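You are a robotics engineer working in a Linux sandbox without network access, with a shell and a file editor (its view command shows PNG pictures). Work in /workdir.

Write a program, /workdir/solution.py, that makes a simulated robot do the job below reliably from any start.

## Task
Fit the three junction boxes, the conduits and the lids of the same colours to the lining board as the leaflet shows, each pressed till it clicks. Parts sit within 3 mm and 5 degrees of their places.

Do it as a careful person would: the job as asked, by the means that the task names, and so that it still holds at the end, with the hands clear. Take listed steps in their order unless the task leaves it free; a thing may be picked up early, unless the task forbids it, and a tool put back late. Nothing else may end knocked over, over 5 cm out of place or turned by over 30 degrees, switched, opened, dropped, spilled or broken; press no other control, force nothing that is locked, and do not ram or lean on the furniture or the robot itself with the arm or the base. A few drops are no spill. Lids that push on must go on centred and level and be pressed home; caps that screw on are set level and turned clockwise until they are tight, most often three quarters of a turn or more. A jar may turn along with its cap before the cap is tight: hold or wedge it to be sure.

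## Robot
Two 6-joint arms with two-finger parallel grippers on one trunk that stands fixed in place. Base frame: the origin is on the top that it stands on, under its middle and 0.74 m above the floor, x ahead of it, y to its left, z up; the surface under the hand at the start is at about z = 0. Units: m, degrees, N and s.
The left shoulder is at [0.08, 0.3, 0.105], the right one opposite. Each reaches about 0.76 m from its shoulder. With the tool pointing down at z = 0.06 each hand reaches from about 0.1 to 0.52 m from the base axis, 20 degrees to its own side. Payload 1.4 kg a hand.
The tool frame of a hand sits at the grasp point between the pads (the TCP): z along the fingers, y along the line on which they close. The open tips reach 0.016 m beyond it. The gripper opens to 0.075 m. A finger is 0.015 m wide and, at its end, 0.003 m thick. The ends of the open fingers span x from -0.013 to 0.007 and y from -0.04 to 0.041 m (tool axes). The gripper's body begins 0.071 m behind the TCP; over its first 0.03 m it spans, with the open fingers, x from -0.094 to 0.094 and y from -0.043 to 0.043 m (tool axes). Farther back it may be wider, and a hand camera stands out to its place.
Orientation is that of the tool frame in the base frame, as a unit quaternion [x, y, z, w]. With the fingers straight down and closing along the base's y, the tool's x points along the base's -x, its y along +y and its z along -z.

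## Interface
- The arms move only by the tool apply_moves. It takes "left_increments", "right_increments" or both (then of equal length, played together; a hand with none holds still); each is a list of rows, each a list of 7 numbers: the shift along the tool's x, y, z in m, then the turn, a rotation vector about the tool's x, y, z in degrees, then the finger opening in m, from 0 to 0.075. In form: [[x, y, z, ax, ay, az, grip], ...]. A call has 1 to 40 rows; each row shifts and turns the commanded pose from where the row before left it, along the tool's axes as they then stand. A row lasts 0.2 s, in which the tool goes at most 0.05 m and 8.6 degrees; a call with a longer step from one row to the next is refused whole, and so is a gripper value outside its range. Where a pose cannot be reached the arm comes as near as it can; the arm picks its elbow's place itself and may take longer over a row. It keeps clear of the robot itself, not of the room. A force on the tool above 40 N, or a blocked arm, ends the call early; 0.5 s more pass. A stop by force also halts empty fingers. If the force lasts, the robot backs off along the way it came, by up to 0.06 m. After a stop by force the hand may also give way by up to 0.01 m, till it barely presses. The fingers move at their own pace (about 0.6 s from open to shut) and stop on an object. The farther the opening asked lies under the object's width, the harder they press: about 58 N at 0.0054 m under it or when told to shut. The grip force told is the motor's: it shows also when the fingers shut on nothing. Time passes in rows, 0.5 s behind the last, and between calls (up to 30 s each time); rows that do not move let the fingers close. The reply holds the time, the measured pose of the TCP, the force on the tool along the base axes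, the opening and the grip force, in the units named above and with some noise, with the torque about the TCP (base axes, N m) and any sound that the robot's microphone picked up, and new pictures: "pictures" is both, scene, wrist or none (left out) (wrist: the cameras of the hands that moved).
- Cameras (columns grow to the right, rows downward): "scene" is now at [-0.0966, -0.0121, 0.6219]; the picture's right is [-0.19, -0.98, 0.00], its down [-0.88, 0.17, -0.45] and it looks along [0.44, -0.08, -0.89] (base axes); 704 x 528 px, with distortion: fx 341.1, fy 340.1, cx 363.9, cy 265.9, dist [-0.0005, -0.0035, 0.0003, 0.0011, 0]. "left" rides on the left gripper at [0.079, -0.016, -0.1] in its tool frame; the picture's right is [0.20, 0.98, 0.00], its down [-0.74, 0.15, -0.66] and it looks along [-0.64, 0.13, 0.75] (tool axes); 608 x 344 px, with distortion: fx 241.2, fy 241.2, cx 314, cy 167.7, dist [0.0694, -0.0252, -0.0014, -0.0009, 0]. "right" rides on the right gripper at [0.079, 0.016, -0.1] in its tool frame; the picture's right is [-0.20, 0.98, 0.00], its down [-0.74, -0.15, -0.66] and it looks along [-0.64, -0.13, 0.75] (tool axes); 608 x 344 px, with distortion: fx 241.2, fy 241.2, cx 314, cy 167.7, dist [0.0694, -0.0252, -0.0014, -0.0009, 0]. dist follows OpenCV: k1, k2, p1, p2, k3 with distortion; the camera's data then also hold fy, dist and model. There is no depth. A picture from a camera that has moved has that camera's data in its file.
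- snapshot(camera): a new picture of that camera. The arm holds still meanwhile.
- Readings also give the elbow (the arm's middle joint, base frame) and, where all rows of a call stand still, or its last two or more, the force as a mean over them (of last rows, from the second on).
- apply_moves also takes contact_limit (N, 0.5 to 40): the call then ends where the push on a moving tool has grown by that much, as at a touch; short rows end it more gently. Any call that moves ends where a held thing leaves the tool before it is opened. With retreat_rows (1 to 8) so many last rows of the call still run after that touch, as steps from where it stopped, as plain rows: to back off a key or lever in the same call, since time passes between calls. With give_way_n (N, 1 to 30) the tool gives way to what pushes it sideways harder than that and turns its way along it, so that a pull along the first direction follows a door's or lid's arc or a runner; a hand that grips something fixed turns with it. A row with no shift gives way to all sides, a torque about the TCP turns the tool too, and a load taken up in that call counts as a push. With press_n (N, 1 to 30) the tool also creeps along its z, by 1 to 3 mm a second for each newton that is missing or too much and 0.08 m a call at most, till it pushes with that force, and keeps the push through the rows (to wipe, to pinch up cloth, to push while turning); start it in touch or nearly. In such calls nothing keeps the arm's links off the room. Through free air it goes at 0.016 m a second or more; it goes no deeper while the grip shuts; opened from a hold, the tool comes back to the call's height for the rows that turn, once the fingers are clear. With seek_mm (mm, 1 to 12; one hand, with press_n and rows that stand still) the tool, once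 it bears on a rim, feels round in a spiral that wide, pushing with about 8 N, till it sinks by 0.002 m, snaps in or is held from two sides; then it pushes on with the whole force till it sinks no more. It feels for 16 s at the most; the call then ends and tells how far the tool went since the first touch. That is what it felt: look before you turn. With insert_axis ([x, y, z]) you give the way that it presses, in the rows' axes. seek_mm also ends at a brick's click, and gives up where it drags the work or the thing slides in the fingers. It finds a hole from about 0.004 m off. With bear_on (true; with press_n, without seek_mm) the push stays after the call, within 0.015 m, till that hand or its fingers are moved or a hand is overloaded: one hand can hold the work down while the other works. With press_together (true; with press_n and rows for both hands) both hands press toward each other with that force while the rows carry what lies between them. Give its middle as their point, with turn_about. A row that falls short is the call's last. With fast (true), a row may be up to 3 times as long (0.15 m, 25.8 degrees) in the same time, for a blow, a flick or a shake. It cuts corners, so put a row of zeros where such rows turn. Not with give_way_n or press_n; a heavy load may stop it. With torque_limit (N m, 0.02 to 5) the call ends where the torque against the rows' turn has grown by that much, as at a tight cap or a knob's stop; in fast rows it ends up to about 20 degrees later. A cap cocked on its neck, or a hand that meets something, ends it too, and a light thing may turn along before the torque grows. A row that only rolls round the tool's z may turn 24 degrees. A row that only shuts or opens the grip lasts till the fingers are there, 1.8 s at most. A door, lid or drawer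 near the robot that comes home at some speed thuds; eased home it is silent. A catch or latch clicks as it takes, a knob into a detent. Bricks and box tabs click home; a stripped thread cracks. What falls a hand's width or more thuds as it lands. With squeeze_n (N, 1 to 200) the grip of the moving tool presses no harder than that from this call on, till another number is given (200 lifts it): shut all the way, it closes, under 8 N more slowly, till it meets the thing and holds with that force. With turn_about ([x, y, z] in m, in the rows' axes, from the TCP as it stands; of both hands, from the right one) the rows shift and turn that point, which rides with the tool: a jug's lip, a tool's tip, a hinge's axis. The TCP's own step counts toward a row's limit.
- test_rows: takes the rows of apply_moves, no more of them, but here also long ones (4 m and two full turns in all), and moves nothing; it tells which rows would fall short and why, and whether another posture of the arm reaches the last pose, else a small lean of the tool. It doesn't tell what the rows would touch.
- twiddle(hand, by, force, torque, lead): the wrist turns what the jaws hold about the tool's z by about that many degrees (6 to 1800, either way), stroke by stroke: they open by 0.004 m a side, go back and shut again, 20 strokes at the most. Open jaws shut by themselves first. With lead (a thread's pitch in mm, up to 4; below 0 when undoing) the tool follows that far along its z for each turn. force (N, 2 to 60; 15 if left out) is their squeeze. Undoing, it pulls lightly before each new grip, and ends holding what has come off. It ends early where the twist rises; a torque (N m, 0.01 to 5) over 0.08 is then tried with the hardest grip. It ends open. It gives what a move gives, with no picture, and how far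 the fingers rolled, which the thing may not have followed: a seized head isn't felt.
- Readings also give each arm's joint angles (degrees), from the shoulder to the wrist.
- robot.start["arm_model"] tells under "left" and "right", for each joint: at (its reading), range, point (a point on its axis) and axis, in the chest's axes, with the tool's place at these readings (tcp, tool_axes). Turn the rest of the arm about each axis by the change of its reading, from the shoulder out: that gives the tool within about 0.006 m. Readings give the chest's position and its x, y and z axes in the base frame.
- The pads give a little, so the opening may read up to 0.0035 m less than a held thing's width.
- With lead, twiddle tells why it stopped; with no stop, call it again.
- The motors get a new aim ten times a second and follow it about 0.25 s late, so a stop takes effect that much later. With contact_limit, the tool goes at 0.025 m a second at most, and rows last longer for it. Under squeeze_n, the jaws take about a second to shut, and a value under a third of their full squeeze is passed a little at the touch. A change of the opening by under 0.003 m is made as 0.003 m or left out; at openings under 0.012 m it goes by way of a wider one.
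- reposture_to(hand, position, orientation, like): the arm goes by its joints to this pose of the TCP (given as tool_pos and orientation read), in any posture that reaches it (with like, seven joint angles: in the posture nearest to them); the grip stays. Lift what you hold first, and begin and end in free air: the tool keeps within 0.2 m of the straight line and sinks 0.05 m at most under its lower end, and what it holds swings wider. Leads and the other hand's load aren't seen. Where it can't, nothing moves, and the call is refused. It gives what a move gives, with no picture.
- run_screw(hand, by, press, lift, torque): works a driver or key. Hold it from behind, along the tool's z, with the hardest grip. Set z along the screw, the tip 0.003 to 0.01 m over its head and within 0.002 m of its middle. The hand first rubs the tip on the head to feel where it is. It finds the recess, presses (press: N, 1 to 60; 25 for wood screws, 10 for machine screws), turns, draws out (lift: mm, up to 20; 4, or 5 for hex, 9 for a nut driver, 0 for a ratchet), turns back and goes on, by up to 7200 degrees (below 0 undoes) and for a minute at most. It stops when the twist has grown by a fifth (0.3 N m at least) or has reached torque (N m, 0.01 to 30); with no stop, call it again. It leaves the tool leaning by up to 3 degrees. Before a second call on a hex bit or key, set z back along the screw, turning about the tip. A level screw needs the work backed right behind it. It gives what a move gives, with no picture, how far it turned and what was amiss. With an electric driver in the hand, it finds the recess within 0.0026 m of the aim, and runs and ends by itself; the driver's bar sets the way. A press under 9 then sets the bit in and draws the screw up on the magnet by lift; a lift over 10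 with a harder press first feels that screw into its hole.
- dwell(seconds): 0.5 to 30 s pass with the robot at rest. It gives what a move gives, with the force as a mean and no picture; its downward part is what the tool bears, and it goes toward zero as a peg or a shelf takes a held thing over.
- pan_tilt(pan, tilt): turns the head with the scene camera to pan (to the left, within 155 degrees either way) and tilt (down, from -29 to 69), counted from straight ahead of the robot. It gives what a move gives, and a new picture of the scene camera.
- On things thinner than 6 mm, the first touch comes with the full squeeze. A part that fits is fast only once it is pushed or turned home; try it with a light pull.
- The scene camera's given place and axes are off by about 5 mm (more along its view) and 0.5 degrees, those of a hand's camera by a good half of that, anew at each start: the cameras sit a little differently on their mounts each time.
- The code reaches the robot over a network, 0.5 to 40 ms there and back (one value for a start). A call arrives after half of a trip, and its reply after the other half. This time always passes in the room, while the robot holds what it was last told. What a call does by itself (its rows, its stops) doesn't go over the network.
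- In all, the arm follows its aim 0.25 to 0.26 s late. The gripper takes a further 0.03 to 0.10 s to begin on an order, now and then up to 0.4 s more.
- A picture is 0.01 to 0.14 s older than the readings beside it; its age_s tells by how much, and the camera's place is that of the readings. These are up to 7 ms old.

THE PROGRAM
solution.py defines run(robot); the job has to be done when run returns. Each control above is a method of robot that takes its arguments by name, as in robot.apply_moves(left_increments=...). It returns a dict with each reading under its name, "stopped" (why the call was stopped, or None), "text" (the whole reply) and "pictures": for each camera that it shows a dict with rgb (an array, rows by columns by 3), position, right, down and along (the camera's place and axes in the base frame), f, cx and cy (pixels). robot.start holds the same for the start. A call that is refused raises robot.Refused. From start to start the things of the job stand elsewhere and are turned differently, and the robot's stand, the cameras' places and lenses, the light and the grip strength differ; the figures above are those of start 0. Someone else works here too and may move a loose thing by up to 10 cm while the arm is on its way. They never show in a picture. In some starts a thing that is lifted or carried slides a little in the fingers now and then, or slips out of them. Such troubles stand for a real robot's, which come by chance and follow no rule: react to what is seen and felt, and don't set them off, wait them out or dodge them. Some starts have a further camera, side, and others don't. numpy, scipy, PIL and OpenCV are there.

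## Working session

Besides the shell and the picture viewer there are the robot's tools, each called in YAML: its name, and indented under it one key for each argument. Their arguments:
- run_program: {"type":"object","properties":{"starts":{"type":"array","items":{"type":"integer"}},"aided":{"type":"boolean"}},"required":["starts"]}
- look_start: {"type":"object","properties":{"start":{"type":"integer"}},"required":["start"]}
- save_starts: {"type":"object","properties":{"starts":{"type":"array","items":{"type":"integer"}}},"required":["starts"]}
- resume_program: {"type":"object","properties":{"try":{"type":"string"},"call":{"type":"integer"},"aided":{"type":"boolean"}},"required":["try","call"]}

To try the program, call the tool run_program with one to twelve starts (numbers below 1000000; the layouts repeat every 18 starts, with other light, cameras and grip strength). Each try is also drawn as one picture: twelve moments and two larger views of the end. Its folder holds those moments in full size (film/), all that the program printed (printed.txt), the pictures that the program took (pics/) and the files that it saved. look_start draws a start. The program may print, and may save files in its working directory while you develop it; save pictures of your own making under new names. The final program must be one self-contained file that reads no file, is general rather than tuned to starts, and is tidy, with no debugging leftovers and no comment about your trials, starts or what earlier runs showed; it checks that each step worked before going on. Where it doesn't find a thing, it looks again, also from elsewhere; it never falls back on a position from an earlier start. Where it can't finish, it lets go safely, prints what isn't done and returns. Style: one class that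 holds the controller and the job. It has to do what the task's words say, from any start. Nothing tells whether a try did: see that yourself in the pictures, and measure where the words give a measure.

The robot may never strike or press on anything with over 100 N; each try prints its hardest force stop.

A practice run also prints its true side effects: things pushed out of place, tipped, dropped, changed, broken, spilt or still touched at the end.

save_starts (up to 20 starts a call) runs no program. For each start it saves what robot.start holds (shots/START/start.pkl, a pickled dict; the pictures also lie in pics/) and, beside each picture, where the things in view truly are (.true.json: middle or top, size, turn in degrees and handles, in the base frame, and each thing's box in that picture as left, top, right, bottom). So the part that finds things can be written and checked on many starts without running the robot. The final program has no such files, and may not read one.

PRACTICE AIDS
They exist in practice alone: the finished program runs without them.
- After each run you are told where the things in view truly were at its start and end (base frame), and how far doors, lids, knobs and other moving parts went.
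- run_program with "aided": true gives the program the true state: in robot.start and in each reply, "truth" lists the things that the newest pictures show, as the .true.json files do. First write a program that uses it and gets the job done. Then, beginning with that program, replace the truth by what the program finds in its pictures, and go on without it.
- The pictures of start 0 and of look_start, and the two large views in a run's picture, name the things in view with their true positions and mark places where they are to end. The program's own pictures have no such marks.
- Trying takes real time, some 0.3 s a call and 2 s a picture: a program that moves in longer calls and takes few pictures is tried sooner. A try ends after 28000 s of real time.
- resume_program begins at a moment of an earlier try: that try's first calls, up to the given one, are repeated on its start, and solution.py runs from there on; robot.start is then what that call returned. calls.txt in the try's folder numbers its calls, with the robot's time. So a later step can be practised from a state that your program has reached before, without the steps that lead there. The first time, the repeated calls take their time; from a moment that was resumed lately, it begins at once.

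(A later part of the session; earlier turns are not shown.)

```bash
cd /workdir; cat src/e_survey.py src/f_motion.py
```

```text
    # ------------------------------------------------------------ finding things

    def survey(self):
        """Park both arms and find everything loose with the head camera."""
        self.park()
        pictures = [self.turn_head(pan) for pan in (38, -38, 0)]
        if self.board.pose is None and not self.find_board(pictures):
            return False
        for picture in pictures:
            self.sight(picture, self.board)
        loose = [part for part in self.parts if not part.fitted]
        for part in loose:
            part.pose = None
        self.find_leaflet(pictures)
        self.find_rack(pictures)
        for part in loose:
            if part.material in COLOURS:
                self.find_coloured(pictures, part)
        self.find_conduits(pictures, [part for part in loose if part.kind == 'conduit'])
        return True

    def turn_head(self, pan):
        self.robot.pan_tilt(pan=pan, tilt=55)
        self.reply = self.robot.dwell(seconds=0.5)
        return self.take_picture('scene')

    @staticmethod
    def best_picture(pictures, pose):
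        """The picture that shows this pose nearest to its middle."""
        places = np.array([(inv(picture.pose) @ pose)[:3, 3] for picture in pictures])
        return pictures[np.argmax(places[:, 2] / norm(places))]

    def find_board(self, pictures):
        """The board is a wooden rectangle with three holes and a coloured label beside each."""
        grid, resample = plan_view(pictures, BOARD_TOP, 0.006)
        patches = [(WOOD, -1, -135, 135, -220, 220), (WOOD, 2, -115, 115, -200, 200)]
        for colour, (x, y) in HOLES.items():
            label = np.sign(y) * 173
            patches += [(WOOD, -3, x - 24, x + 24, y - 24, y + 24), (colour, 20, x - 20, x + 20, label - 6, label + 6)]
        views = [resample([picture.looks[material] for picture in pictures]) for material in range(WOOD + 1)]
        self.board.pose = best_overlay(views, grid, patches, range(0, 360, 5))[1]
        self.board.doubt = spread((12, 12, 0.01), (0.001, 0.001, 3))
        if not self.sight(pictures[-1], self.board):
            self.board.pose = None
            return False
        self.board.doubt = FIXED
        return True

    def hidden(self, pictures, resample, things):
        """Plan view of where these things cover the table."""
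        return resample([render(picture, [(thing.model, inv(picture.pose) @ thing.pose) for thing in things], 2)[2] >= 0
                         for picture in pictures])

    def find_leaflet(self, pictures):
        """The leaflet is told by its drawings of the boxes, which lie at two heights."""
        views, patches = [], []
        for height, x, half, places in ((0.225, 29, 8, (21, -82, -182)), (0.177, 3, 12, (55, -45, -146))):
            grid, resample = plan_view(pictures, height, 0.004)
            for colour, y in zip(COLOURS, places):
                patches += [(len(views), weight, x - r, x + r, y - r, y + r) for weight, r in ((1.2, half), (-0.2, 2 * half))]
                views.append(resample([picture.looks[colour] for picture in pictures]))
        score, pose = best_overlay(views, grid, patches, range(-40, 41, 2))
        self.leaflet.score = score
        if score > 0.3:
            self.leaflet.pose = shift(z=-height) @ pose

    def find_rack(self, pictures):
        """The rack is the wood that is left over."""
        grid, resample = plan_view(pictures, 0.01, 0.004)
        free = 1 - self.hidden(pictures, resample, self.standing(self.rack))
        wood = resample([picture.looks[WOOD] for picture in pictures]) * free
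        tubes = ridges(resample([picture.light for picture in pictures]), 0.004) * (1 - wood) * free
        patches = [(0, 2, -42, 42, -88, 88), (0, -1, -60, 60, -105, 105), (1, 0.6, -42, 42, -88, 88)]
        score, pose = best_overlay([wood, tubes], grid, patches, range(-90, 90, 3))
        self.rack.score = score
        if score > 0.3:
            self.rack.pose, self.rack.doubt = shift(z=-0.01) @ pose, spread((4, 4, 0.1), (0.1, 0.1, 1.5))
            self.sight(self.best_picture(pictures, self.rack.pose), self.rack, least=0.3)

    def find_coloured(self, pictures, part):
        """Put a box or lid on the unclaimed blob of its colour that its outline covers best."""
        colour, cell, best = part.material, 0.002, 0
        grid, resample = plan_view(pictures, 0.0, cell)
        own = cv2.morphologyEx(resample([picture.looks[colour] for picture in pictures]), cv2.MORPH_CLOSE, disc(13))
        unclear = resample([np.maximum(picture.looks[:WOOD].sum(0), ramp(-picture.light, -3.6, -3.2)) for picture in pictures])
        claimed = [thing for thing in self.standing() if thing is self.leaflet or getattr(thing, 'material', None) == colour]
        evidence = (own - 1 + np.maximum(own, unclear)) * (1 - self.hidden(pictures, resample, claimed + self.arms(pictures)))
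        _, _, stats, centres = cv2.connectedComponentsWithStats((evidence > 0).astype(np.uint8))
        for column, row in centres[1:][stats[1:, cv2.CC_STAT_AREA] * cell ** 2 > 0.001].astype(int):
            spot = shift(*grid[row, column])
            eye = self.best_picture(pictures, spot).pose[:3, 3]
            window = np.s_[max(row - 60, 0):row + 60, max(column - 60, 0):column + 60]
            for pose in spot @ rz(np.arange(0, 90, 10)) @ shift(z=part.rest):
                corners = move(pose, part.model.corners)
                shadow = (eye + (corners - eye) * eye[2] / (eye[2] - corners[:, 2:]))[:, :2]
                middle, outline = shadow.mean(0), np.zeros((101, 101), np.float32)
                cv2.fillConvexPoly(outline, cv2.convexHull(((shadow - middle) / cell + 50.5)[:, ::-1].astype(np.int32)), 1)
                score = cv2.filter2D(evidence[window], -1, outline, borderType=cv2.BORDER_CONSTANT)
                if score.max() > max(best, 0.4 * outline.sum()):
                    offset = (grid[window].reshape(-1, 3)[score.argmax(), :2] - middle) * (1 - pose[2, 3] / eye[2])
                    best, part.pose = score.max(), shift(*offset) @ pose
        if best:
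            part.doubt = spread((3, 3, 0.3), (0.1, 0.1, 6))
            self.sight(self.best_picture(pictures, part.pose), part, part.turns, 0.3)
            part.doubt = ON_TABLE

    def find_conduits(self, pictures, parts):
        """Conduits are grey ridges that are lighter than the table beside them; the longest is taken first."""
        height, cell = 0.016, 0.003
        grid, resample = plan_view(pictures, height, cell)
        light = resample([picture.light for picture in pictures])
        grey = 1 - resample([np.minimum(picture.looks[:WOOD + 1].sum(0), 1) for picture in pictures])
        on_rack = cv2.erode(self.hidden(pictures, resample, [thing for thing in self.standing() if thing is self.rack]), disc(5))
        covered = self.hidden(pictures, resample, self.standing(self.rack) + self.arms(pictures))
        evidence = (2 * np.maximum(ridges(light, cell), on_rack) * grey - 1) * (1 - covered)
        evidence[(light == 0) | (np.hypot(grid[..., 0], abs(grid[..., 1]) - 0.3) > 0.72)] = -1
        for part in sorted(parts, key=lambda part: -part.length):
            half = 500 * part.length
            patches = [(0, 1, -half, half, -4, 4), (1, -0.5, half + 5, half + 35, -4, 4), (1, -0.5, -half - 35, -half - 5, -4, 4)]
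            score, pose = best_overlay([evidence, np.maximum(evidence, 0)], grid, patches, range(0, 180, 3))
            part.score = score
            if score > 0.15:
                local = move(inv(pose), grid)
                evidence[(abs(local[..., 0]) < part.length / 2 + 0.01) & (abs(local[..., 1]) < 0.012)] = -0.5
                part.pose = pose
                self.lay_down(part, self.best_picture(pictures, pose).pose[:3, 3], 0.005)

    def lay_down(self, part, eye, above):
        """Slide a conduit along the lines of sight till it rests on the table or the rack."""
        places = np.linspace(-0.5, 0.5, 41) * part.length
        seen = move(part.pose, np.outer(places, (1, 0, 0)))
        heights = np.full(len(places), part.rest)
        for _ in range(2):
            points = eye + (seen - eye) * ((heights + above - eye[2]) / (seen[:, 2] - eye[2]))[:, None]
            props = np.full(len(places), part.rest)
            if self.rack.pose is not None:
                x, y, _ = abs(move(inv(self.rack.pose), points)).T
                props += (y < 0.088) * (x < 0.04) * np.where(x > 0.024, 0.012, 0.003)
            slopes = np.linspace(-0.25, 0.25, 101)
            middles = (props - np.outer(slopes, places)).max(1)
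            best = np.argmin(middles + 1e-4 * abs(slopes))
            heights = middles[best] + slopes[best] * places
        along = points[-1] - points[0]
        part.pose = shift(*points[20, :2], heights[20]) @ rz(np.degrees(np.arctan2(along[1], along[0]))) @ ry(-np.degrees(slopes[best]))
        part.doubt = spread((8, 6, 4), (0.01, 3, 3)) if props.max() > part.rest else spread((8, 6, 0.7), (0.01, 0.5, 3))

    # ------------------------------------------------------------ moving

    def play(self, hand, poses, **options):
        """Lead an arm's aim through these poses; False if the robot stopped on the way."""
        rows = []
        for pose in poses:
            step = between(self.aim[hand], pose)
            offset, turned = step[:3].round(4), np.degrees(step[3:]).round(1)
            self.aim[hand] = self.aim[hand] @ twist(np.r_[offset, np.radians(turned)])
            rows.append([*offset.tolist(), *turned.tolist(), self.opening[hand]])
        for first in range(0, len(rows), 40):
            self.reply = self.robot.apply_moves(**{hand + '_increments': rows[first:first + 40]}, pictures='none', **options)
            self.snaps += sum(self.reply.get('heard', '').count(sound) for sound in ('snap', 'click'))
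            if self.reply['stopped']:
                self.aim[hand] = self.reading(hand)
                return False
        return True

    def follow(self, hand, waypoints, step=0.035, **options):
        """Turn the joints evenly from each waypoint to the next."""
        path, poses = [inverse(hand, self.aim[hand]), *waypoints], []
        if np.isnan(path).any():
            raise Setback('a pose is out of reach')
        for a, b in zip(path, path[1:]):
            fine = forward(hand, np.linspace(a, b, 21))
            distance, angle = apart(fine[:-1], fine[1:])
            count = int(20 * max(distance.max() / step, angle.max() / 8)) + 1
            poses += list(forward(hand, np.linspace(a, b, count + 1)[1:])) + [fine[-1]] * (count > 1)
        return self.play(hand, poses, **options)

    def glide(self, hand, tool, step=0.01, **options):
        """Move the tool straight to a pose, leading each joint by as much as its friction holds it back."""
        start = self.tool_pose(hand)
        count = int(apart(start, tool)[0] / step) + 1
        path = self.joints_for(hand, start @ twist(np.linspace(0, 1, count + 1)[1:, None] * between(start, tool)))
        return self.follow(hand, path + abs(FRICTION) * np.tanh((path - self.joints(hand)) / 0.15), **options)

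    def settle(self, hand, tool):
        """Bring the tool exactly to a nearby pose in free air: a fading shake frees the joints from their friction."""
        goal = self.joints_for(hand, tool)
        fade = np.linspace(2, 0, 11) * (-1) ** np.arange(11)
        for _ in range(3):
            if not self.follow(hand, [goal, *(goal + np.outer(fade, FRICTION))]):
                raise Setback('the arm was stopped')
            self.aim[hand] = self.reading(hand)
            distance, angle = apart(self.tool_pose(hand), tool)
            if distance < 0.0012 and angle < 0.4:
                return

    def set_fingers(self, hand, opening):
        self.opening[hand] = float(np.clip(opening, 0, WIDEST))
        self.play(hand, [self.aim[hand]] * 3)

    def room(self, hand, joints, gap, things, load=None, most=0.03):
        """How far the arm, the hand and its load stay from these things, for each row of joint angles."""
        spheres, tools = hand_spheres(hand, gap), self.tool_pose(hand, joints)
        room = np.minimum(clearance(things, move(tools, spheres[:, :3]), spheres[:, 3], most),
                          clearance(things, arm_spheres(hand, joints + self.error[hand][:6]), 0.045, most))
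        if load is not None:
            points = move(tools @ inv(load.grasp), load.model.points[::len(load.model.points) // 120])
            upper_arm = move(inv(links(hand, joints)[0]), points)
            room = np.minimum(room, np.minimum(clearance(things, points, 0, most), norm(upper_arm[..., :2]).min(-1) - 0.045))
        return room

    def travel(self, hand, goal):
        """Go to these joint angles by the lowest of some arches that keeps clear of everything."""
        if hand in self.parked:
            self.parked.remove(hand)
            self.follow(hand, [np.r_[self.joints(hand)[0], TUCKED], np.r_[goal[0], TUCKED]])
        start, choices = self.joints(hand), []
        arches = sorted(((a, b) for a in (0, 6, 14, 25) for b in (0, 6, 14, 25)), key=sum)
        routes = [[raised(start, a)] * (a > 0) + [raised(goal, b)] * (b > 0) + [goal] for a, b in arches]
        routes += [[raised(start, a), np.r_[start[0], TUCKED[:4], start[5]], np.r_[goal[0], TUCKED[:4], goal[5]], raised(goal, a), goal]
                   for a in (12, 0)]
        for route in routes:
            path = np.vstack([np.linspace(a, b, int(abs(b - a).max() / 3) + 3) for a, b in zip([start] + route, route)])
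            room = self.room(hand, path, self.reply[hand + '_finger_gap'], self.standing(), self.load(hand))
            gone = np.r_[0, np.cumsum(norm(np.diff(forward(hand, path)[:, :3, 3], axis=0)))]
            needed = np.minimum(0.028, np.minimum(room[0] + 0.3 * gone, room[-1] + 0.3 * (gone[-1] - gone)) - 0.003)
            choices.append(((needed - room).max(), route))
            if choices[-1][0] <= 0:
                break
        if not self.follow(hand, min(choices, key=lambda choice: choice[0])[1]):
            raise Setback('the arm was stopped')

    def park(self, hands=tuple(SIDE)):
        """Fold arms away to the rear, where they hide nothing and are in nobody's way."""
        for hand in hands:
            if hand not in self.parked:
                self.travel(hand, np.r_[self.joints(hand)[0], TUCKED])
                self.follow(hand, [np.r_[137 * SIDE[hand], TUCKED], np.r_[137 * SIDE[hand], PARKED]])
                self.parked.add(hand)

    def viewpoint(self, hand, point, roll=0.0):
        """Joint angles from which a hand's camera sees this point from well above everything."""
        base = shift(0.06, 0.3 * SIDE[hand])
        x, y = point[:2] - base[:2, 3]
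        radii = np.clip(np.hypot(x, y) - 0.12, 0.2, 0.42) - np.arange(0, 0.2, 0.02)
        tools = base @ rz(np.degrees(np.arctan2(y, x))) @ shift(radii[:, None], 0, 0.17) @ ry(-np.arange(0, 41, 4)) @ rz(roll) @ DOWN
        joints = self.joints_for(hand, tools).reshape(-1, 6)
        joints = joints[slack(joints) > 4]
        return joints[np.argmax(self.room(hand, joints, WIDEST, self.standing(), most=0.05).round(3))]

    def take_up(self, hand):
        """Make this the working arm; the first time, learn its errors from some views of the board."""
        self.park([other for other in SIDE if other != hand])
        if hand in self.calibrated:
            return
        seen, fingers_seen = 0, False
        for y, roll in ((0, 0), (-0.12, 35), (0.12, -35), (0, 20), (0.12, 0), (-0.12, 0)):
            self.travel(hand, self.viewpoint(hand, move(self.board.pose, np.array([0, y, 0]))[0], roll))
            picture = self.take_picture(hand)
            fingers_seen = fingers_seen or self.sight_fingers(picture)
            seen += self.sight(picture, self.board)
            if seen == 3:
                self.calibrated.add(hand)
                return
        raise Setback("the hand's camera does not find the board")
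```

```bash
cd /workdir; cat src/g_plan.py src/h_handle.py; cat dev/z_dev.py dev/r1.py dev/r2.py dev/ov.py dev/lib.py; cat mk
```

```text
    # ------------------------------------------------------------ planning

    def seat(self, part):
        return self.board.pose @ part.seat

    @staticmethod
    def backed_off(tool, distance):
        """The tool moved as nearly upward as it can with a part between its fingers."""
        up = np.array([0, 0, 1]) - tool[..., 2:3, 1] * tool[..., :3, 1]
        return shift(*np.moveaxis(distance * up / norm(up)[..., None], -1, 0)) @ tool

    def rate(self, hand, part, site):
        """For each grasp of a part: what it costs to hold the part so at this site, and which of its like turns is best."""
        tools = site @ part.alike[:, None] @ part.grasps
        stack = self.joints_for(hand, np.array([self.backed_off(tools, lift) for lift in (0, 0.006, 0.02, part.hover)]))
        spare, cost = slack(stack).min(0), np.full(tools.shape[:2], np.inf)
        able = spare > 2
        if able.any():
            room = self.room(hand, stack[:, able], part.width + 0.005, self.standing(part))
            _, shoulder, elbow, pitch, side, _ = stack[0, able].T
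            lean = 180 - shoulder - elbow - pitch
            cost[able] = (2 * ramp(-spare[able], -12, -2) ** 2 + 4 * ramp(-room[1:].min(0), -0.01, 0) ** 2 + 20 * ramp(-room.min(0), -0.001, 0.002)
                          + ((lean - 10) / 30) ** 2 + (side / 30) ** 2 + 2 * ramp(-elbow, -75, -35) ** 2)
        cost += (part.grasps[:, 0, 3] / 0.04) ** 2 * (part.kind == 'conduit')
        return SimpleNamespace(site=site, cost=cost.min(0), turn=part.alike[cost.argmin(0)])

    def free_sites(self, part):
        """Poses on the table between the arms where a part can be put down to be taken anew."""
        headings = np.arange(0, 360, 45) if part.kind == 'box' else np.arange(0, 180, 45) if part.kind == 'conduit' else [0]
        x, y = np.mgrid[0.1:0.5:0.02, -0.5:0.51:0.05].reshape(2, -1)
        sites = (shift(x, y, part.rest)[:, None] @ rz(headings))
        things = self.standing(part)
        points = move(shift(z=0.001) @ sites, part.model.points[::len(part.model.points) // 60])
        free = clearance(things, points, 0, table=False).min(1)
        order = np.argsort(abs(y) - 8 * free)
        chosen = []
        for index in order[free[order] > 0.012]:
            if len(chosen) < 4 and all(np.hypot(x[index] - x[other], y[index] - y[other]) > 0.08 for other in chosen):
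                chosen.append(index)
        return sites[chosen].reshape(-1, 4, 4)

    def plan(self, part):
        """The cheapest way to carry a part to its seat, or to a site from where that goes better."""
        def best_carry(source, target):
            costs = {hand: source[hand].cost + target[hand].cost for hand in SIDE}
            hand = min(SIDE, key=lambda hand: costs[hand].min())
            index = costs[hand].argmin()
            return SimpleNamespace(cost=costs[hand][index], hand=hand, grasp=part.grasps[index], turn=source[hand].turn[index],
                                   target=target[hand].site @ target[hand].turn[index], final=target is seat)

        here, seat = ({hand: self.rate(hand, part, site) for hand in SIDE} for site in (part.pose, self.seat(part)))
        best = best_carry(here, seat)
        if best.cost > min(seat[hand].cost.min() for hand in SIDE) + min(here[hand].cost.min() for hand in SIDE) + 3:
            for site in self.free_sites(part):
                there = {hand: self.rate(hand, part, site) for hand in SIDE}
                carry = best_carry(here, there)
                carry.cost += best_carry(there, seat).cost + 1.5
                best = min(best, carry, key=lambda carry: carry.cost)
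        if best.cost > 40:
            raise Setback('no hand can take it there')
        return best

    # ------------------------------------------------------------ handling

    def inspect(self, hand, part):
        """Look at a loose part with the hand's camera."""
        return self.sight(self.take_picture(hand), part, part.turns)

    def opening_for(self, hand, part, tool):
        """An opening that leaves the fingers as far from the part as from its neighbours."""
        joints = self.joints_for(hand, np.array([self.backed_off(tool, lift) for lift in (0.006, 0.02, part.hover)]))
        room = self.room(hand, joints, part.width, self.standing(part)).min()
        return part.width + np.clip(room, 0.005, 0.018)

    def fetch(self, part):
        """Pick a part up; returns the plan for carrying it."""
        carry = self.plan(part)
        for _ in range(4):
            hand, expected = carry.hand, part.pose @ carry.turn @ carry.grasp
            self.take_up(hand)
            self.opening[hand] = WIDEST
            self.travel(hand, raised(self.joints_for(hand, self.backed_off(expected, part.hover)), 6))
            if not self.inspect(hand, part):
                raise Setback('it is not where it was seen')
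            carry = self.plan(part)
            if carry.hand == hand:
                break
        tool = part.pose @ carry.turn @ carry.grasp
        self.opening[hand] = self.opening_for(hand, part, tool)
        self.travel(hand, self.joints_for(hand, self.backed_off(tool, part.hover)))
        if not self.inspect(hand, part):
            raise Setback('it is not where it was seen')
        tool = part.pose @ carry.turn @ carry.grasp
        self.settle(hand, self.backed_off(tool, part.hover))
        self.glide(hand, tool)
        if apart(self.tool_pose(hand), tool)[0] > 0.009:
            raise Setback('the fingers met something')
        self.set_fingers(hand, 0)
        if abs(self.reply[hand + '_finger_gap'] - part.width + 0.001) > 0.004:
            raise Setback('the fingers missed it')
        part.holder, part.grasp = hand, inv(part.pose @ carry.turn) @ self.tool_pose(hand)
        self.glide(hand, shift(z=0.8 * part.hover) @ self.tool_pose(hand))
        return carry

    def line_up(self, hand, part, pose):
        """Bring a held part exactly to a pose over the board, looking at both."""
        for _ in range(4):
            picture = self.take_picture(hand)
            if not self.sight_load(picture, part):
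                raise Setback('it is not seen in the hand')
            self.sight(picture, self.board)
            distance, angle = apart(self.tool_pose(hand) @ inv(part.grasp), pose)
            if distance < 0.0008 and angle < 0.5:
                return
            self.settle(hand, pose @ part.grasp)

    def press(self, hand, force=32):
        """Push straight down, harder and harder, till something snaps home; then ease off. True if it snapped."""
        start, snaps, depth = self.aim[hand], self.snaps, 0.0
        while depth < 0.08 and self.snaps == snaps:
            missing = force - self.reply[hand + '_force'][2]
            depth += np.clip(missing / 1500, 0.003, 0.012)
            if missing < 2 or not self.play(hand, [shift(z=-depth) @ start] * 3):
                break
        self.follow(hand, [inverse(hand, start)], 0.015)
        return self.snaps > snaps

    def let_go(self, hand, part):
        tool = self.tool_pose(hand)
        part.holder, part.pose = None, tool @ inv(part.grasp)
        self.set_fingers(hand, self.opening_for(hand, part, tool))
        self.glide(hand, self.backed_off(self.tool_pose(hand), part.hover))

    def set_down(self, hand, part, site):
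        self.travel(hand, self.joints_for(hand, shift(z=0.03) @ site @ part.grasp))
        if not self.sight_load(self.take_picture(hand), part):
            raise Setback('it is not seen in the hand')
        self.settle(hand, shift(z=0.012) @ site @ part.grasp)
        self.glide(hand, shift(z=-0.004) @ site @ part.grasp, 0.004)
        self.let_go(hand, part)
        part.pose = site

    def insert(self, hand, part, seat):
        self.travel(hand, self.joints_for(hand, shift(z=0.8 * part.hover) @ seat @ part.grasp))
        for _ in range(3):
            self.line_up(hand, part, shift(z=part.entry + 0.008) @ seat)
            self.glide(hand, seat @ part.grasp, 0.003)
            if self.press(hand):
                break
            self.glide(hand, shift(z=part.entry + 0.012) @ self.tool_pose(hand))
        self.let_go(hand, part)

    def fit(self, part):
        for _ in range(4):
            carry = self.fetch(part)
            if carry.final:
                self.insert(carry.hand, part, carry.target)
                self.check(carry.hand, part)
                return
            self.set_down(carry.hand, part, carry.target)

    def check(self, hand, part):
        picture = self.take_picture(hand)
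        self.sight(picture, self.board)
        part.doubt = spread(3, 3)
        self.sight(picture, part)
        part.fitted = True


# ---- dev logging
import pickle,time
np.set_printoptions(precision=2,suppress=True,linewidth=200)
_log=open('log.txt','w');T0=time.time()
def log(*a): print(*a,file=_log,flush=True)
def xyz(T): return np.r_[T[:3,3]*1000,Rotation.from_matrix(T[:3,:3]).as_euler('xyz',degrees=True)].round(1)
class Spy:
    def __init__(s,r): s.r=r;s.start=r.start;s.n=0;s.shot=None;s.F=[];s.np=0
    def __getattr__(s,k):
        def f(**kw):
            s.n+=1;r=getattr(s.r,k)(**kw)
            if k=='snapshot': s.shot=r['pictures'][kw['camera']];s.truth=r.get('truth');s.np+=1
            else:
                ex={a:b for a,b in r.items() if a not in s.start and a!='truth' and 'joints allow' not in a and 'mean' not in a and 'stop' not in a}
                if kw.get('left_increments') or kw.get('right_increments'): s.last=[r[h+'_force'] for h in SIDE if h+'_increments' in kw][0];s.F.append(s.last)
                if ex or r['stopped']: log('   #%d'%s.n,k,{a:b for a,b in kw.items() if 'incr' not in a and a!='pictures'},'STOP' if r['stopped'] else '',r['stopped'] or '',ex)
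            return r
        return f
class Dev(Fitter):
    shots=[]
    def take_picture(s,camera):
        p=super().take_picture(camera);p.id=len(s.shots)
        s.shots.append(dict(shot={k:v for k,v in s.robot.shot.items() if k!='rgb'},jpg=cv2.imencode('.png',s.robot.shot['rgb'])[1],camera=camera,call=s.robot.n,truth=s.robot.truth,state=s.state(),notes=[]))
        return p
    def state(s):
        import copy
        return copy.deepcopy(dict(things={t.name:{k:v for k,v in vars(t).items() if k in('pose','doubt','holder','grasp','fitted')} for t in [s.board,s.rack,s.leaflet]+s.parts},
            me={k:getattr(s,k) for k in('error','doubt','last_place','mount','fingers','calibrated','parked','opening','aim')},reply={k:v for k,v in s.reply.items() if k not in('pictures','truth')}))
    def sight(s,p,t,*a,**k):
        before=t.pose;c=p.pose;LAST.clear();r=super().sight(p,t,*a,**k)
        f=max(LAST,key=lambda f:f.fit) if LAST else None
        log('  pic%d #%d sight'%(p.id,s.robot.n),t.name,r,'fit',' '.join('%.2f'%x.fit for x in LAST),f and f.count,'moved',xyz(inv(before)@t.pose),'cam',xyz(inv(c)@p.pose))
        s.shots[p.id]['notes'].append((t.name,f and f.pose,r));return r
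    def sight_load(s,p,t):
        g=t.grasp;LAST.clear();r=super().sight_load(p,t)
        f=LAST[-1];log('  pic%d load'%p.id,r,'fit %.2f'%f.fit,f.count,'moved',xyz(g@inv(t.grasp)));s.shots[p.id]['notes'].append((t.name,f.pose,r));return r
    def sight_fingers(s,p):
        LAST.clear();r=super().sight_fingers(p);f=max(LAST,key=lambda f:f.fit);log('  pic%d fingers fit %.2f'%(p.id,f.fit),f.count,xyz(s.mount[p.camera]@s.fingers[p.camera]));s.shots[p.id]['notes'].append(('fingers',f.pose,r));return r
    def settle(s,h,T,*a,**k):
        n=s.robot.n;super().settle(h,T,*a,**k);log('  settle',s.robot.n-n,'err',xyz(shift(*(s.tool_pose(h)-T)[:3,3]))[:3],'%.2f'%apart(s.tool_pose(h),T)[1])
    def glide(s,h,T,*a,**k):
        r=super().glide(h,T,*a,**k);log('  #%d glide'%s.robot.n,r,'err',xyz(shift(*(s.tool_pose(h)-T)[:3,3]))[:3],'%.2f'%apart(s.tool_pose(h),T)[1],'F',s.reply[h+'_force']);return r
    def press(s,h,*a,**k):
        s.robot.F.clear();r=super().press(h,*a,**k);p=s.load(h)
        log('  #%d press'%s.robot.n,a,k,r,p and xyz(inv(s.seat(p))@s.tool_pose(h)@inv(p.grasp)),'F',s.robot.F);return r
    def set_fingers(s,h,o):
        super().set_fingers(h,o);log('  #%d fingers'%s.robot.n,round(o,4),s.reply[h+'_finger_gap'],s.reply[h+'_grip_force'])
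    def plan(s,p):
        t=time.time();c=super().plan(p);q=s.joints_for(c.hand,p.pose@c.turn@c.grasp)
        log(' plan',p.name,c.hand,'final' if c.final else 'stage %s'%xyz(c.target),'cost %.1f'%c.cost,'q',q.round(0),'->',s.joints_for(c.hand,c.target@c.grasp).round(0),'%.1fs'%(time.time()-t));return c
    def check(s,h,p):
        r=super().check(h,p);log(' CHECK',p.name,r,xyz(inv(s.seat(p))@p.pose@inv(min(p.alike,key=lambda A:apart(s.seat(p)@A,p.pose)[1]))),'t',s.reply['t'],'real %.0f'%(time.time()-T0));return r
    def save(s): pickle.dump(s.shots,open('shots.pkl','wb'))
LAST=[];_track=track
def track(*a,**k):
    r=_track(*a,**k);LAST.append(r);return r
def restore(F,path,pic):
    st=pickle.load(open('/workdir/runs/'+path+'/shots.pkl','rb'))[pic]['state']
    for t in [F.board,F.rack,F.leaflet]+F.parts: vars(t).update(st['things'][t.name])
    vars(F).update(st['me'])
def run(robot):
    F=Dev(Spy(robot))
    try:
        F.survey()
        for part in F.parts[:3]: F.fit(part)
        for part in F.parts[3:6]:
            c=F.plan(part);h=c.hand;F.take_up(h);F.opening[h]=WIDEST
            q=F.joints_for(h,F.backed_off(part.pose@c.turn@c.grasp,part.hover))
            for d in (14,6,0): F.travel(h,raised(q,d));F.take_picture(h)
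        for part in F.parts[6:]: F.fit(part)
        F.park()
    except Setback as e: log('SETBACK',e);print('SETBACK',e)
    finally: F.save()
def run(robot):
    st=pickle.load(open('/workdir/shots/13/start.pkl','rb'))
    S=Spy(robot);S.start=st;F=Dev(S);restore(F,'012_start31',10);F.reply=robot.start
    h='left';part=F.parts[0]
    def show(tag):
        r=F.reply;log(tag,'t',r['t'],'part',xyz(inv(F.seat(part))@F.tool_pose(h)@inv(part.grasp)),'F',r[h+'_force'],'T',r[h+'_torque'],'dq',inverse(h,F.aim[h])-F.joints(h))
    F.glide(h,F.seat(part)@part.grasp,0.003,contact_limit=6);show('touch')
    base=F.aim[h].copy()
    for d in range(5,65,5):
        F.play(h,[shift(z=-d/1000)@base]*4);show('d%d'%d)
        if F.clicks or F.reply['stopped']: log(F.reply['text']);break
    for d in range(d-10,-15,-10):
        F.play(h,[shift(z=-d/1000)@base]*4);show('d%d'%d)
    F.let_go(h,part);F.check(h,part);F.save()
from lib import *
import types
def loadrun(run): return pickle.load(open(glob.glob(f'/workdir/runs/{run}')[0]+'/shots.pkl','rb'))
_F=None
def rebuild(S,i,cls=None):
    global _F
    s=S[i];st=s['state']
    if _F is None: _F=Fitter(SimpleNamespace(start=pickle.load(open('/workdir/shots/0/start.pkl','rb'))))
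    import copy;st=copy.deepcopy(st);F=_F
    for t in [F.board,F.rack,F.leaflet]+F.parts: vars(t).update(st['things'][t.name])
    vars(F).update(st['me']);F.reply=st['reply']
    rgb=cv2.imdecode(s['jpg'],1);p=prepare(dict(s['shot'],rgb=rgb),s['camera']);p.pose=F.camera_pose(p.camera,p.given,F.error[p.camera]);p.rgb=rgb
    return F,p
def named(F,n): return next(t for t in [F.board,F.rack,F.leaflet]+F.parts if t.name==n)
def overlay(S,i,scale=2):
    F,p=rebuild(S,i);im=cv2.resize(p.rgb,None,fx=scale,fy=scale,interpolation=cv2.INTER_CUBIC)
    for name,T,ok in S[i]['notes']:
        if T is None: continue
        if name=='fingers': sc=[(finger_model(round(1000*F.reply[p.camera+'_finger_gap'])),T)]
        else: t=named(F,name);sc=[(t.model,T)]+F.scene(p,t)
        draw(p.rgb,p,sc,scale,im,(255,0,255) if ok else (255,255,0))
    return im
if __name__=='__main__':
    S=loadrun(sys.argv[1]);ids=eval(sys.argv[2]);sc=float(sys.argv[4]) if len(sys.argv)>4 else 1.5
    mont([overlay(S,i,sc) for i in ids],int(sys.argv[3]),'/workdir/view/a.png',1,list(ids))
import glob,pickle,sys,time,os
_src=''.join(open(f).read() for f in sorted(glob.glob('/workdir/src/[a-y]_*.py')))
open('/tmp/all_src.py','w').write(_src)
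exec(compile(_src,'/tmp/all_src.py','exec'))
from mont import mont
np.set_printoptions(precision=4,suppress=True,linewidth=170)
def survey(s): return pickle.load(open(glob.glob(f'/workdir/runs/01[01]_start{s}/shots.pkl')[0],'rb'))
def draw(rgb,p,scene,scale=2,im=None,col=(255,0,255)):
    if im is None: im=cv2.resize(rgb,None,fx=scale,fy=scale,interpolation=cv2.INTER_CUBIC)
    e=visible_edges(p,scene,most=9000)
    if e is not None:
        for u in e.pixels:
            x,y=np.round((u+0.5)*scale-0.5).astype(int);im[y:y+2,x:x+2]=col
    return im
def xyz(T): return np.r_[T[:3,3]*1000,Rotation.from_matrix(T[:3,:3]).as_euler('xyz',degrees=True)].round(1)
import json
def truth(s):
    out={}
    for f in glob.glob(f'/workdir/shots/{s%18}/pics/*.true.json'):
        for t in json.load(open(f))['things']: out[(t['name'],tuple(t['centre']))]=t
    if s>=18 and s<36:
        for sh in survey(s):
            T=sh['truth'];T=T['things'] if isinstance(T,dict) else T
            for t in T or []:
                if not any(k[0]==t['name'] and np.allclose(k[1],t['centre'],atol=0.005) for k in out): out[(t['name'],tuple(t['centre']))]=t
    return list(out.values())
#!/bin/bash
cd /workdir; cat src/[a-y]_*.py dev/z_dev.py dev/$1.py > solution.py; python3 -m py_compile solution.py
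```

```bash
cd /workdir; cat runs/014_start23/log.txt | cut -c1-260 | head -90
```

```text
  pic2 #13 sight board True fit 0.84 540 moved [5.3 1.8 0.  0.  0.  0. ] cam [ 0.2  0.5 -1.   0.1  0.1 -0.1]
  pic0 #13 sight board True fit 0.84 509 moved [ 0. -0. -0. -0.  0.  0.] cam [-1.9  0.7 -0.3  0.1  0.1 -0. ]
  pic1 #13 sight board True fit 0.47 574 moved [ 0.  0.  0. -0. -0.  0.] cam [-0.4  3.6  0.6  0.3 -0.  -0.2]
  pic2 #13 sight board True fit 0.77 541 moved [-0.  0.  0.  0.  0.  0.] cam [-0.1  3.4  2.1  0.3 -0.1 -0.1]
  pic0 #13 sight rack True fit 0.70 762 moved [-2.6  0.3 -0.  -0.  -0.  -0. ] cam [ 2.1  3.3  1.3  0.2 -0.1 -0.1]
  pic2 #13 sight orange box True fit 0.81 0.97 0.81 0.84 270 moved [-2.3 -1.2  0.  -0.   0.  92.9] cam [-0.1  0.1 -0.   0.   0.   0. ]
  pic2 #13 sight blue box True fit 0.71 0.78 0.73 0.67 461 moved [ 0.5  0.1 -0.   0.   0.  93.1] cam [-0.  0. -0.  0.  0.  0.]
  pic1 #13 sight green box True fit 0.61 0.69 0.74 0.62 420 moved [ -0.3  -0.3  -0.    0.    0.  176.5] cam [ 0.4  0.5  0.4  0.  -0.   0. ]
  pic1 #13 sight orange lid True fit 0.93 133 moved [ 0.7 -1.2  0.   0.  -0.   0.4] cam [-0.  0. -0.  0.  0.  0.]
  pic1 #13 sight blue lid True fit 0.89 134 moved [-0.6 -1.6  0.   0.  -0.   0. ] cam [-0.  0. -0.  0.  0. -0.]
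  pic2 #13 sight green lid True fit 0.86 133 moved [ 1.7 -1.7  0.   0.   0.  -0.7] cam [-0.   0.  -0.1  0.   0.   0. ]
 plan orange box left final cost 0.3 q [-74.  34.  81.  58.  -3. -23.] -> [ 14. -16. 132.  62.   8.  76.] 0.1s
  pic3 fingers fit 0.76 122 [ 0.1 -2.6 -1.2  0.  -0.   0.1]
  pic3 #16 sight board True fit 0.69 435 moved [-0. -0. -0. -0. -0. -0.] cam [ 2.8  0.5 -1.8  2.7  2.1  0.1]
  pic4 #18 sight board True fit 0.76 459 moved [-0. -0. -0.  0. -0. -0.] cam [ 1.2  0.6  0.5 -0.2  0.5  0.1]
  pic5 #20 sight board True fit 0.73 395 moved [-0.  0.  0. -0. -0.  0.] cam [-1.9  0.9  1.1 -0.  -0.2 -0. ]
  pic6 #22 sight orange box True fit 0.85 0.75 0.70 0.70 353 moved [ 1.7  6.5  0.   0.  -0.   0.6] cam [ 0.7 -1.5 -0.   0.2  0.1  0.1]
 plan orange box left final cost 0.1 q [-75.  35.  78.  56.  -4. -22.] -> [ 14. -18. 133.  59.   7.  74.] 0.1s
  pic7 #24 sight orange box True fit 0.92 0.78 0.76 0.75 351 moved [ 0.7 -1.1 -0.   0.  -0.  -0.1] cam [-0.4  1.2 -0.4  0.2  0.2  0.2]
  settle 3 err [-0.5  1.4 -0.5] 0.35
  #28 glide True err [-0.6 -1.9  2. ] 0.26 F [-0.5, -0.5, 1.4]
  #29 fingers 0 0.0552 50.9
  #30 glide True err [ 0.8 -2.4 -0.5] 0.00 F [0.0, 0.3, -3.2]
  pic8 load True fit 0.79 354 moved [ 0.3 -1.8 -0.1  0.5  0.1  0.4]
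  pic8 #32 sight board True fit 0.75 326 moved [-0.  0. -0. -0.  0.  0.] cam [-2.8 -1.2 -3.   0.4 -0.6 -0.6]
  settle 2 err [-0.6 -0.6 -0.4] 0.26
  pic9 load True fit 0.76 350 moved [-0.  -0.1  0.1  0.  -0.   0. ]
  pic9 #35 sight board True fit 0.74 319 moved [-0. -0. -0. -0. -0. -0.] cam [-0.9  0.5  0.1 -0.   0.1 -0.1]
  #36 glide True err [ 0.3 -0.2  1.5] 0.55 F [-0.7, 0.8, 3.6]
   #38 apply_moves {}   {'heard': 'snap'}
  #39 press () {} True [-0.6  0.2  0.5 -0.2  0.2 -0.2] F [[-1.3, 0.4, 16.3], [0.5, -0.6, 26.3], [0.6, -3.0, 4.0]]
  #40 fingers 0.0675 0.067 0.0
  #41 glide True err [0.8 0.5 2.5] 0.47 F [-0.8, -0.9, -2.7]
  pic10 #42 sight board True fit 0.74 337 moved [-0.  0.  0. -0.  0.  0.] cam [ 0.2 -0.4 -0.4  0.  -0.1 -0. ]
  pic10 #42 sight orange box True fit 0.89 343 moved [ 0.3 -0.1  0.4  0.2 -0.  -0.3] cam [ 0. -0.  0. -0. -0. -0.]
 CHECK orange box None [-0.2  0.   0.8 -0.1  0.1 -0.5] t 89.7 real 127
 plan blue box right final cost 1.5 q [22. 37. 75. 65. 16. 81.] -> [ 64.  30.  80.  63. -14. -63.] 0.1s
  pic11 fingers fit 0.75 124 [ 2.4  2.4 -1.8 -0.1  0.  -0. ]
  pic11 #47 sight board True fit 0.66 394 moved [-0.  0. -0. -0. -0. -0.] cam [-5.9 -0.3  0.5  1.5  2.2 -1.5]
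  pic12 #49 sight board True fit 0.66 407 moved [ 0. -0.  0. -0.  0.  0.] cam [ 1.  -0.6  0.6 -0.3  0.3  0. ]
  pic13 #51 sight board True fit 0.75 402 moved [-0.  0.  0. -0. -0. -0.] cam [-1.5  1.8  1.6  0.1  0.   0.1]
  pic14 #53 sight blue box True fit 0.93 0.72 0.56 0.76 317 moved [-0.8  1.4 -0.   0.  -0.   1.8] cam [ 0.6  2.3 -1.   0.1 -0.4 -0.6]
 plan blue box right final cost 1.1 q [ 11.  39.  78.  63.  14. -89.] -> [ 74.  26.  91.  57. -16. 103.] 0.1s
  pic15 #55 sight blue box True fit 0.88 0.75 0.63 0.76 437 moved [-0.1  2.1 -0.   0.   0.   0.4] cam [-0.2  1.1 -1.8  0.2  0.3  0.1]
  settle 1 err [-0.2 -0.2  0.7] 0.15
  #57 glide True err [ 0.   0.2 -0.6] 0.17 F [0.5, 0.5, 3.2]
  #58 fingers 0 0.0552 51.2
  #59 glide True err [-1.  -0.4 -6.4] 0.41 F [-0.5, -0.2, -2.6]
  pic16 load True fit 0.81 395 moved [-0.7  1.3 -0.9  0.9 -0.3  0.2]
  pic16 #61 sight board True fit 0.69 290 moved [-0.  0.  0. -0.  0.  0.] cam [ 0.9 -2.   1.1 -0.1  0.1  0.2]
  settle 3 err [0.3 0.1 0.1] 0.11
  pic17 load True fit 0.79 398 moved [-0.2  0.  -0.2 -0.2  0.2 -0. ]
  pic17 #65 sight board True fit 0.68 297 moved [ 0. -0.  0. -0. -0.  0.] cam [-0.2  0.5  0.8 -0.1  0.  -0.1]
  settle 1 err [0.4 0.5 0.2] 0.08
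  pic18 load True fit 0.80 397 moved [-0.  0.  0.  0.  0.  0.]
  pic18 #67 sight board True fit 0.67 307 moved [-0. -0.  0. -0. -0.  0.] cam [-0.1 -0.2  0.1 -0.1  0.   0. ]
  #68 glide True err [ 1.   1.7 10.4] 0.92 F [-0.3, 1.9, 6.2]
  #78 press () {} False [ 1.9  2.5  9.5  2.2 -1.7 -0.5] F [[-2.5, 2.0, 11.3], [-2.9, -1.5, 14.8], [-5.3, -2.8, 19.5], [-6.5, -6.3, 20.8], [-8.6, -6.1, 25.0], [-8.7, -6.6, 26.1], [-10.1, -7.4, 26.6], [-9.8, -6.9, 28.6], [-11.0, -7.9, 30.1], [-3.6, -5.5, 1.5]]
  #79 glide True err [0.3 0.3 1.2] 0.13 F [0.2, 0.4, -3.5]
  pic19 load True fit 0.80 399 moved [-0.2 -0.   0.   0.   1.5 -0.1]
  pic19 #80 sight board True fit 0.66 264 moved [ 0. -0.  0. -0.  0.  0.] cam [-0.4  0.3  0.7 -0.1  0.1 -0. ]
  settle 3 err [ 0.3  2.7 10.9] 1.97
  pic20 load True fit 0.83 400 moved [-0.   0.  -0.   0.   0.1 -0. ]
  pic20 #84 sight board True fit 0.62 282 moved [ 0.  0. -0.  0. -0. -0.] cam [ 0.2  0.1 -0.7 -0.1 -0.   0. ]
  settle 3 err [ -0.9  -2.1 -20.7] 2.44
  pic21 load True fit 0.70 396 moved [-0.  -0.   0.9 -1.  -0.7 -0. ]
  pic21 #88 sight board True fit 0.63 287 moved [-0. -0. -0.  0. -0. -0.] cam [-0.8 -0.1 -1.1  0.1 -0.  -0.1]
  settle 3 err [-2.1 -8.5 -1.7] 2.12
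  pic22 load True fit 0.78 392 moved [ 0.1 -0.   0.   0.2 -0.2 -0.2]
  pic22 #92 sight board True fit 0.64 340 moved [-0.  0.  0. -0.  0.  0.] cam [ 0.7 -0.9  1.1  0.   0.   0.1]
  settle 2 err [-0.2 -0.1 -0.4] 0.13
  #95 glide True err [ 0.1 -1.2  7.9] 0.30 F [-0.1, 0.7, 6.6]
   #98 apply_moves {}   {'heard': 'snap'}
  #99 press () {} True [ 0.4 -2.5 -0.3  0.3 -1.5 -0.4] F [[-3.3, 1.5, 10.5], [-3.7, -0.4, 12.5], [-5.3, 1.1, 18.4], [-2.2, -8.0, -1.4]]
  #100 fingers 0.0639 0.0642 0.0
  #101 glide True err [ 0.3 -0.5  0.1] 0.29 F [-0.5, 0.7, -3.0]
  pic23 #102 sight board True fit 0.72 315 moved [ 0. -0.  0.  0.  0.  0.] cam [-0.8  0.3  1.1 -0.1  0.1  0. ]
  pic23 #102 sight blue box True fit 0.75 431 moved [-0.5  2.7  0.5 -0.5  1.1  0.3] cam [ 0.1  0.   0.   0.  -0.  -0. ]
 CHECK blue box None [-0.2  0.2  0.2 -0.2 -0.4 -0.1] t 212.0 real 301
 plan green box right stage [ 100. -100.   12.    0.    0.  -90.] cost 1.6 q [ 9. 24. 95. 53.  4. 35.] -> [ 80. -10. 134.  47.   0.   8.] 1.6s
  pic24 #104 sight green box True fit 0.88 0.77 0.58 0.70 398 moved [ 0.2  4.4 -0.  -0.  -0.  -6.4] cam [ 0.7  1.4 -1.5 -0.2 -0.  -0.1]
 plan green box right stage [ 100. -100.   12.    0.    0.  -90.] cost 1.6 q [ 8. 26. 94. 53.  3. 29.] -> [ 79. -10. 134.  47.   0.   8.] 1.5s
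  pic25 #106 sight green box True fit 0.89 0.76 0.58 0.72 395 moved [ 0.   0.1 -0.   0.  -0.  -0.2] cam [ 0.   0.  -0.4 -0.1  0.   0. ]
  settle 2 err [ 0.5  0.1 -0.3] 0.16
  #109 glide True err [ 0.4 -0.   0.6] 0.33 F [-0.3, -1.0, 2.0]
  #110 fingers 0 0.0552 50.9
  #111 glide True err [-0.2  0.2 -2.1] 0.58 F [-3.5, -1.3, -3.4]
  pic26 load True fit 0.73 365 moved [ 0.6  0.3 -0.4  0.3 -0.3 -0.1]
  settle 1 err [-0.4 -0.9 -0.1] 0.34
  #115 glide True err [-0.2 -0.7  2.2] 0.26 F [0.6, 0.2, 7.6]
```

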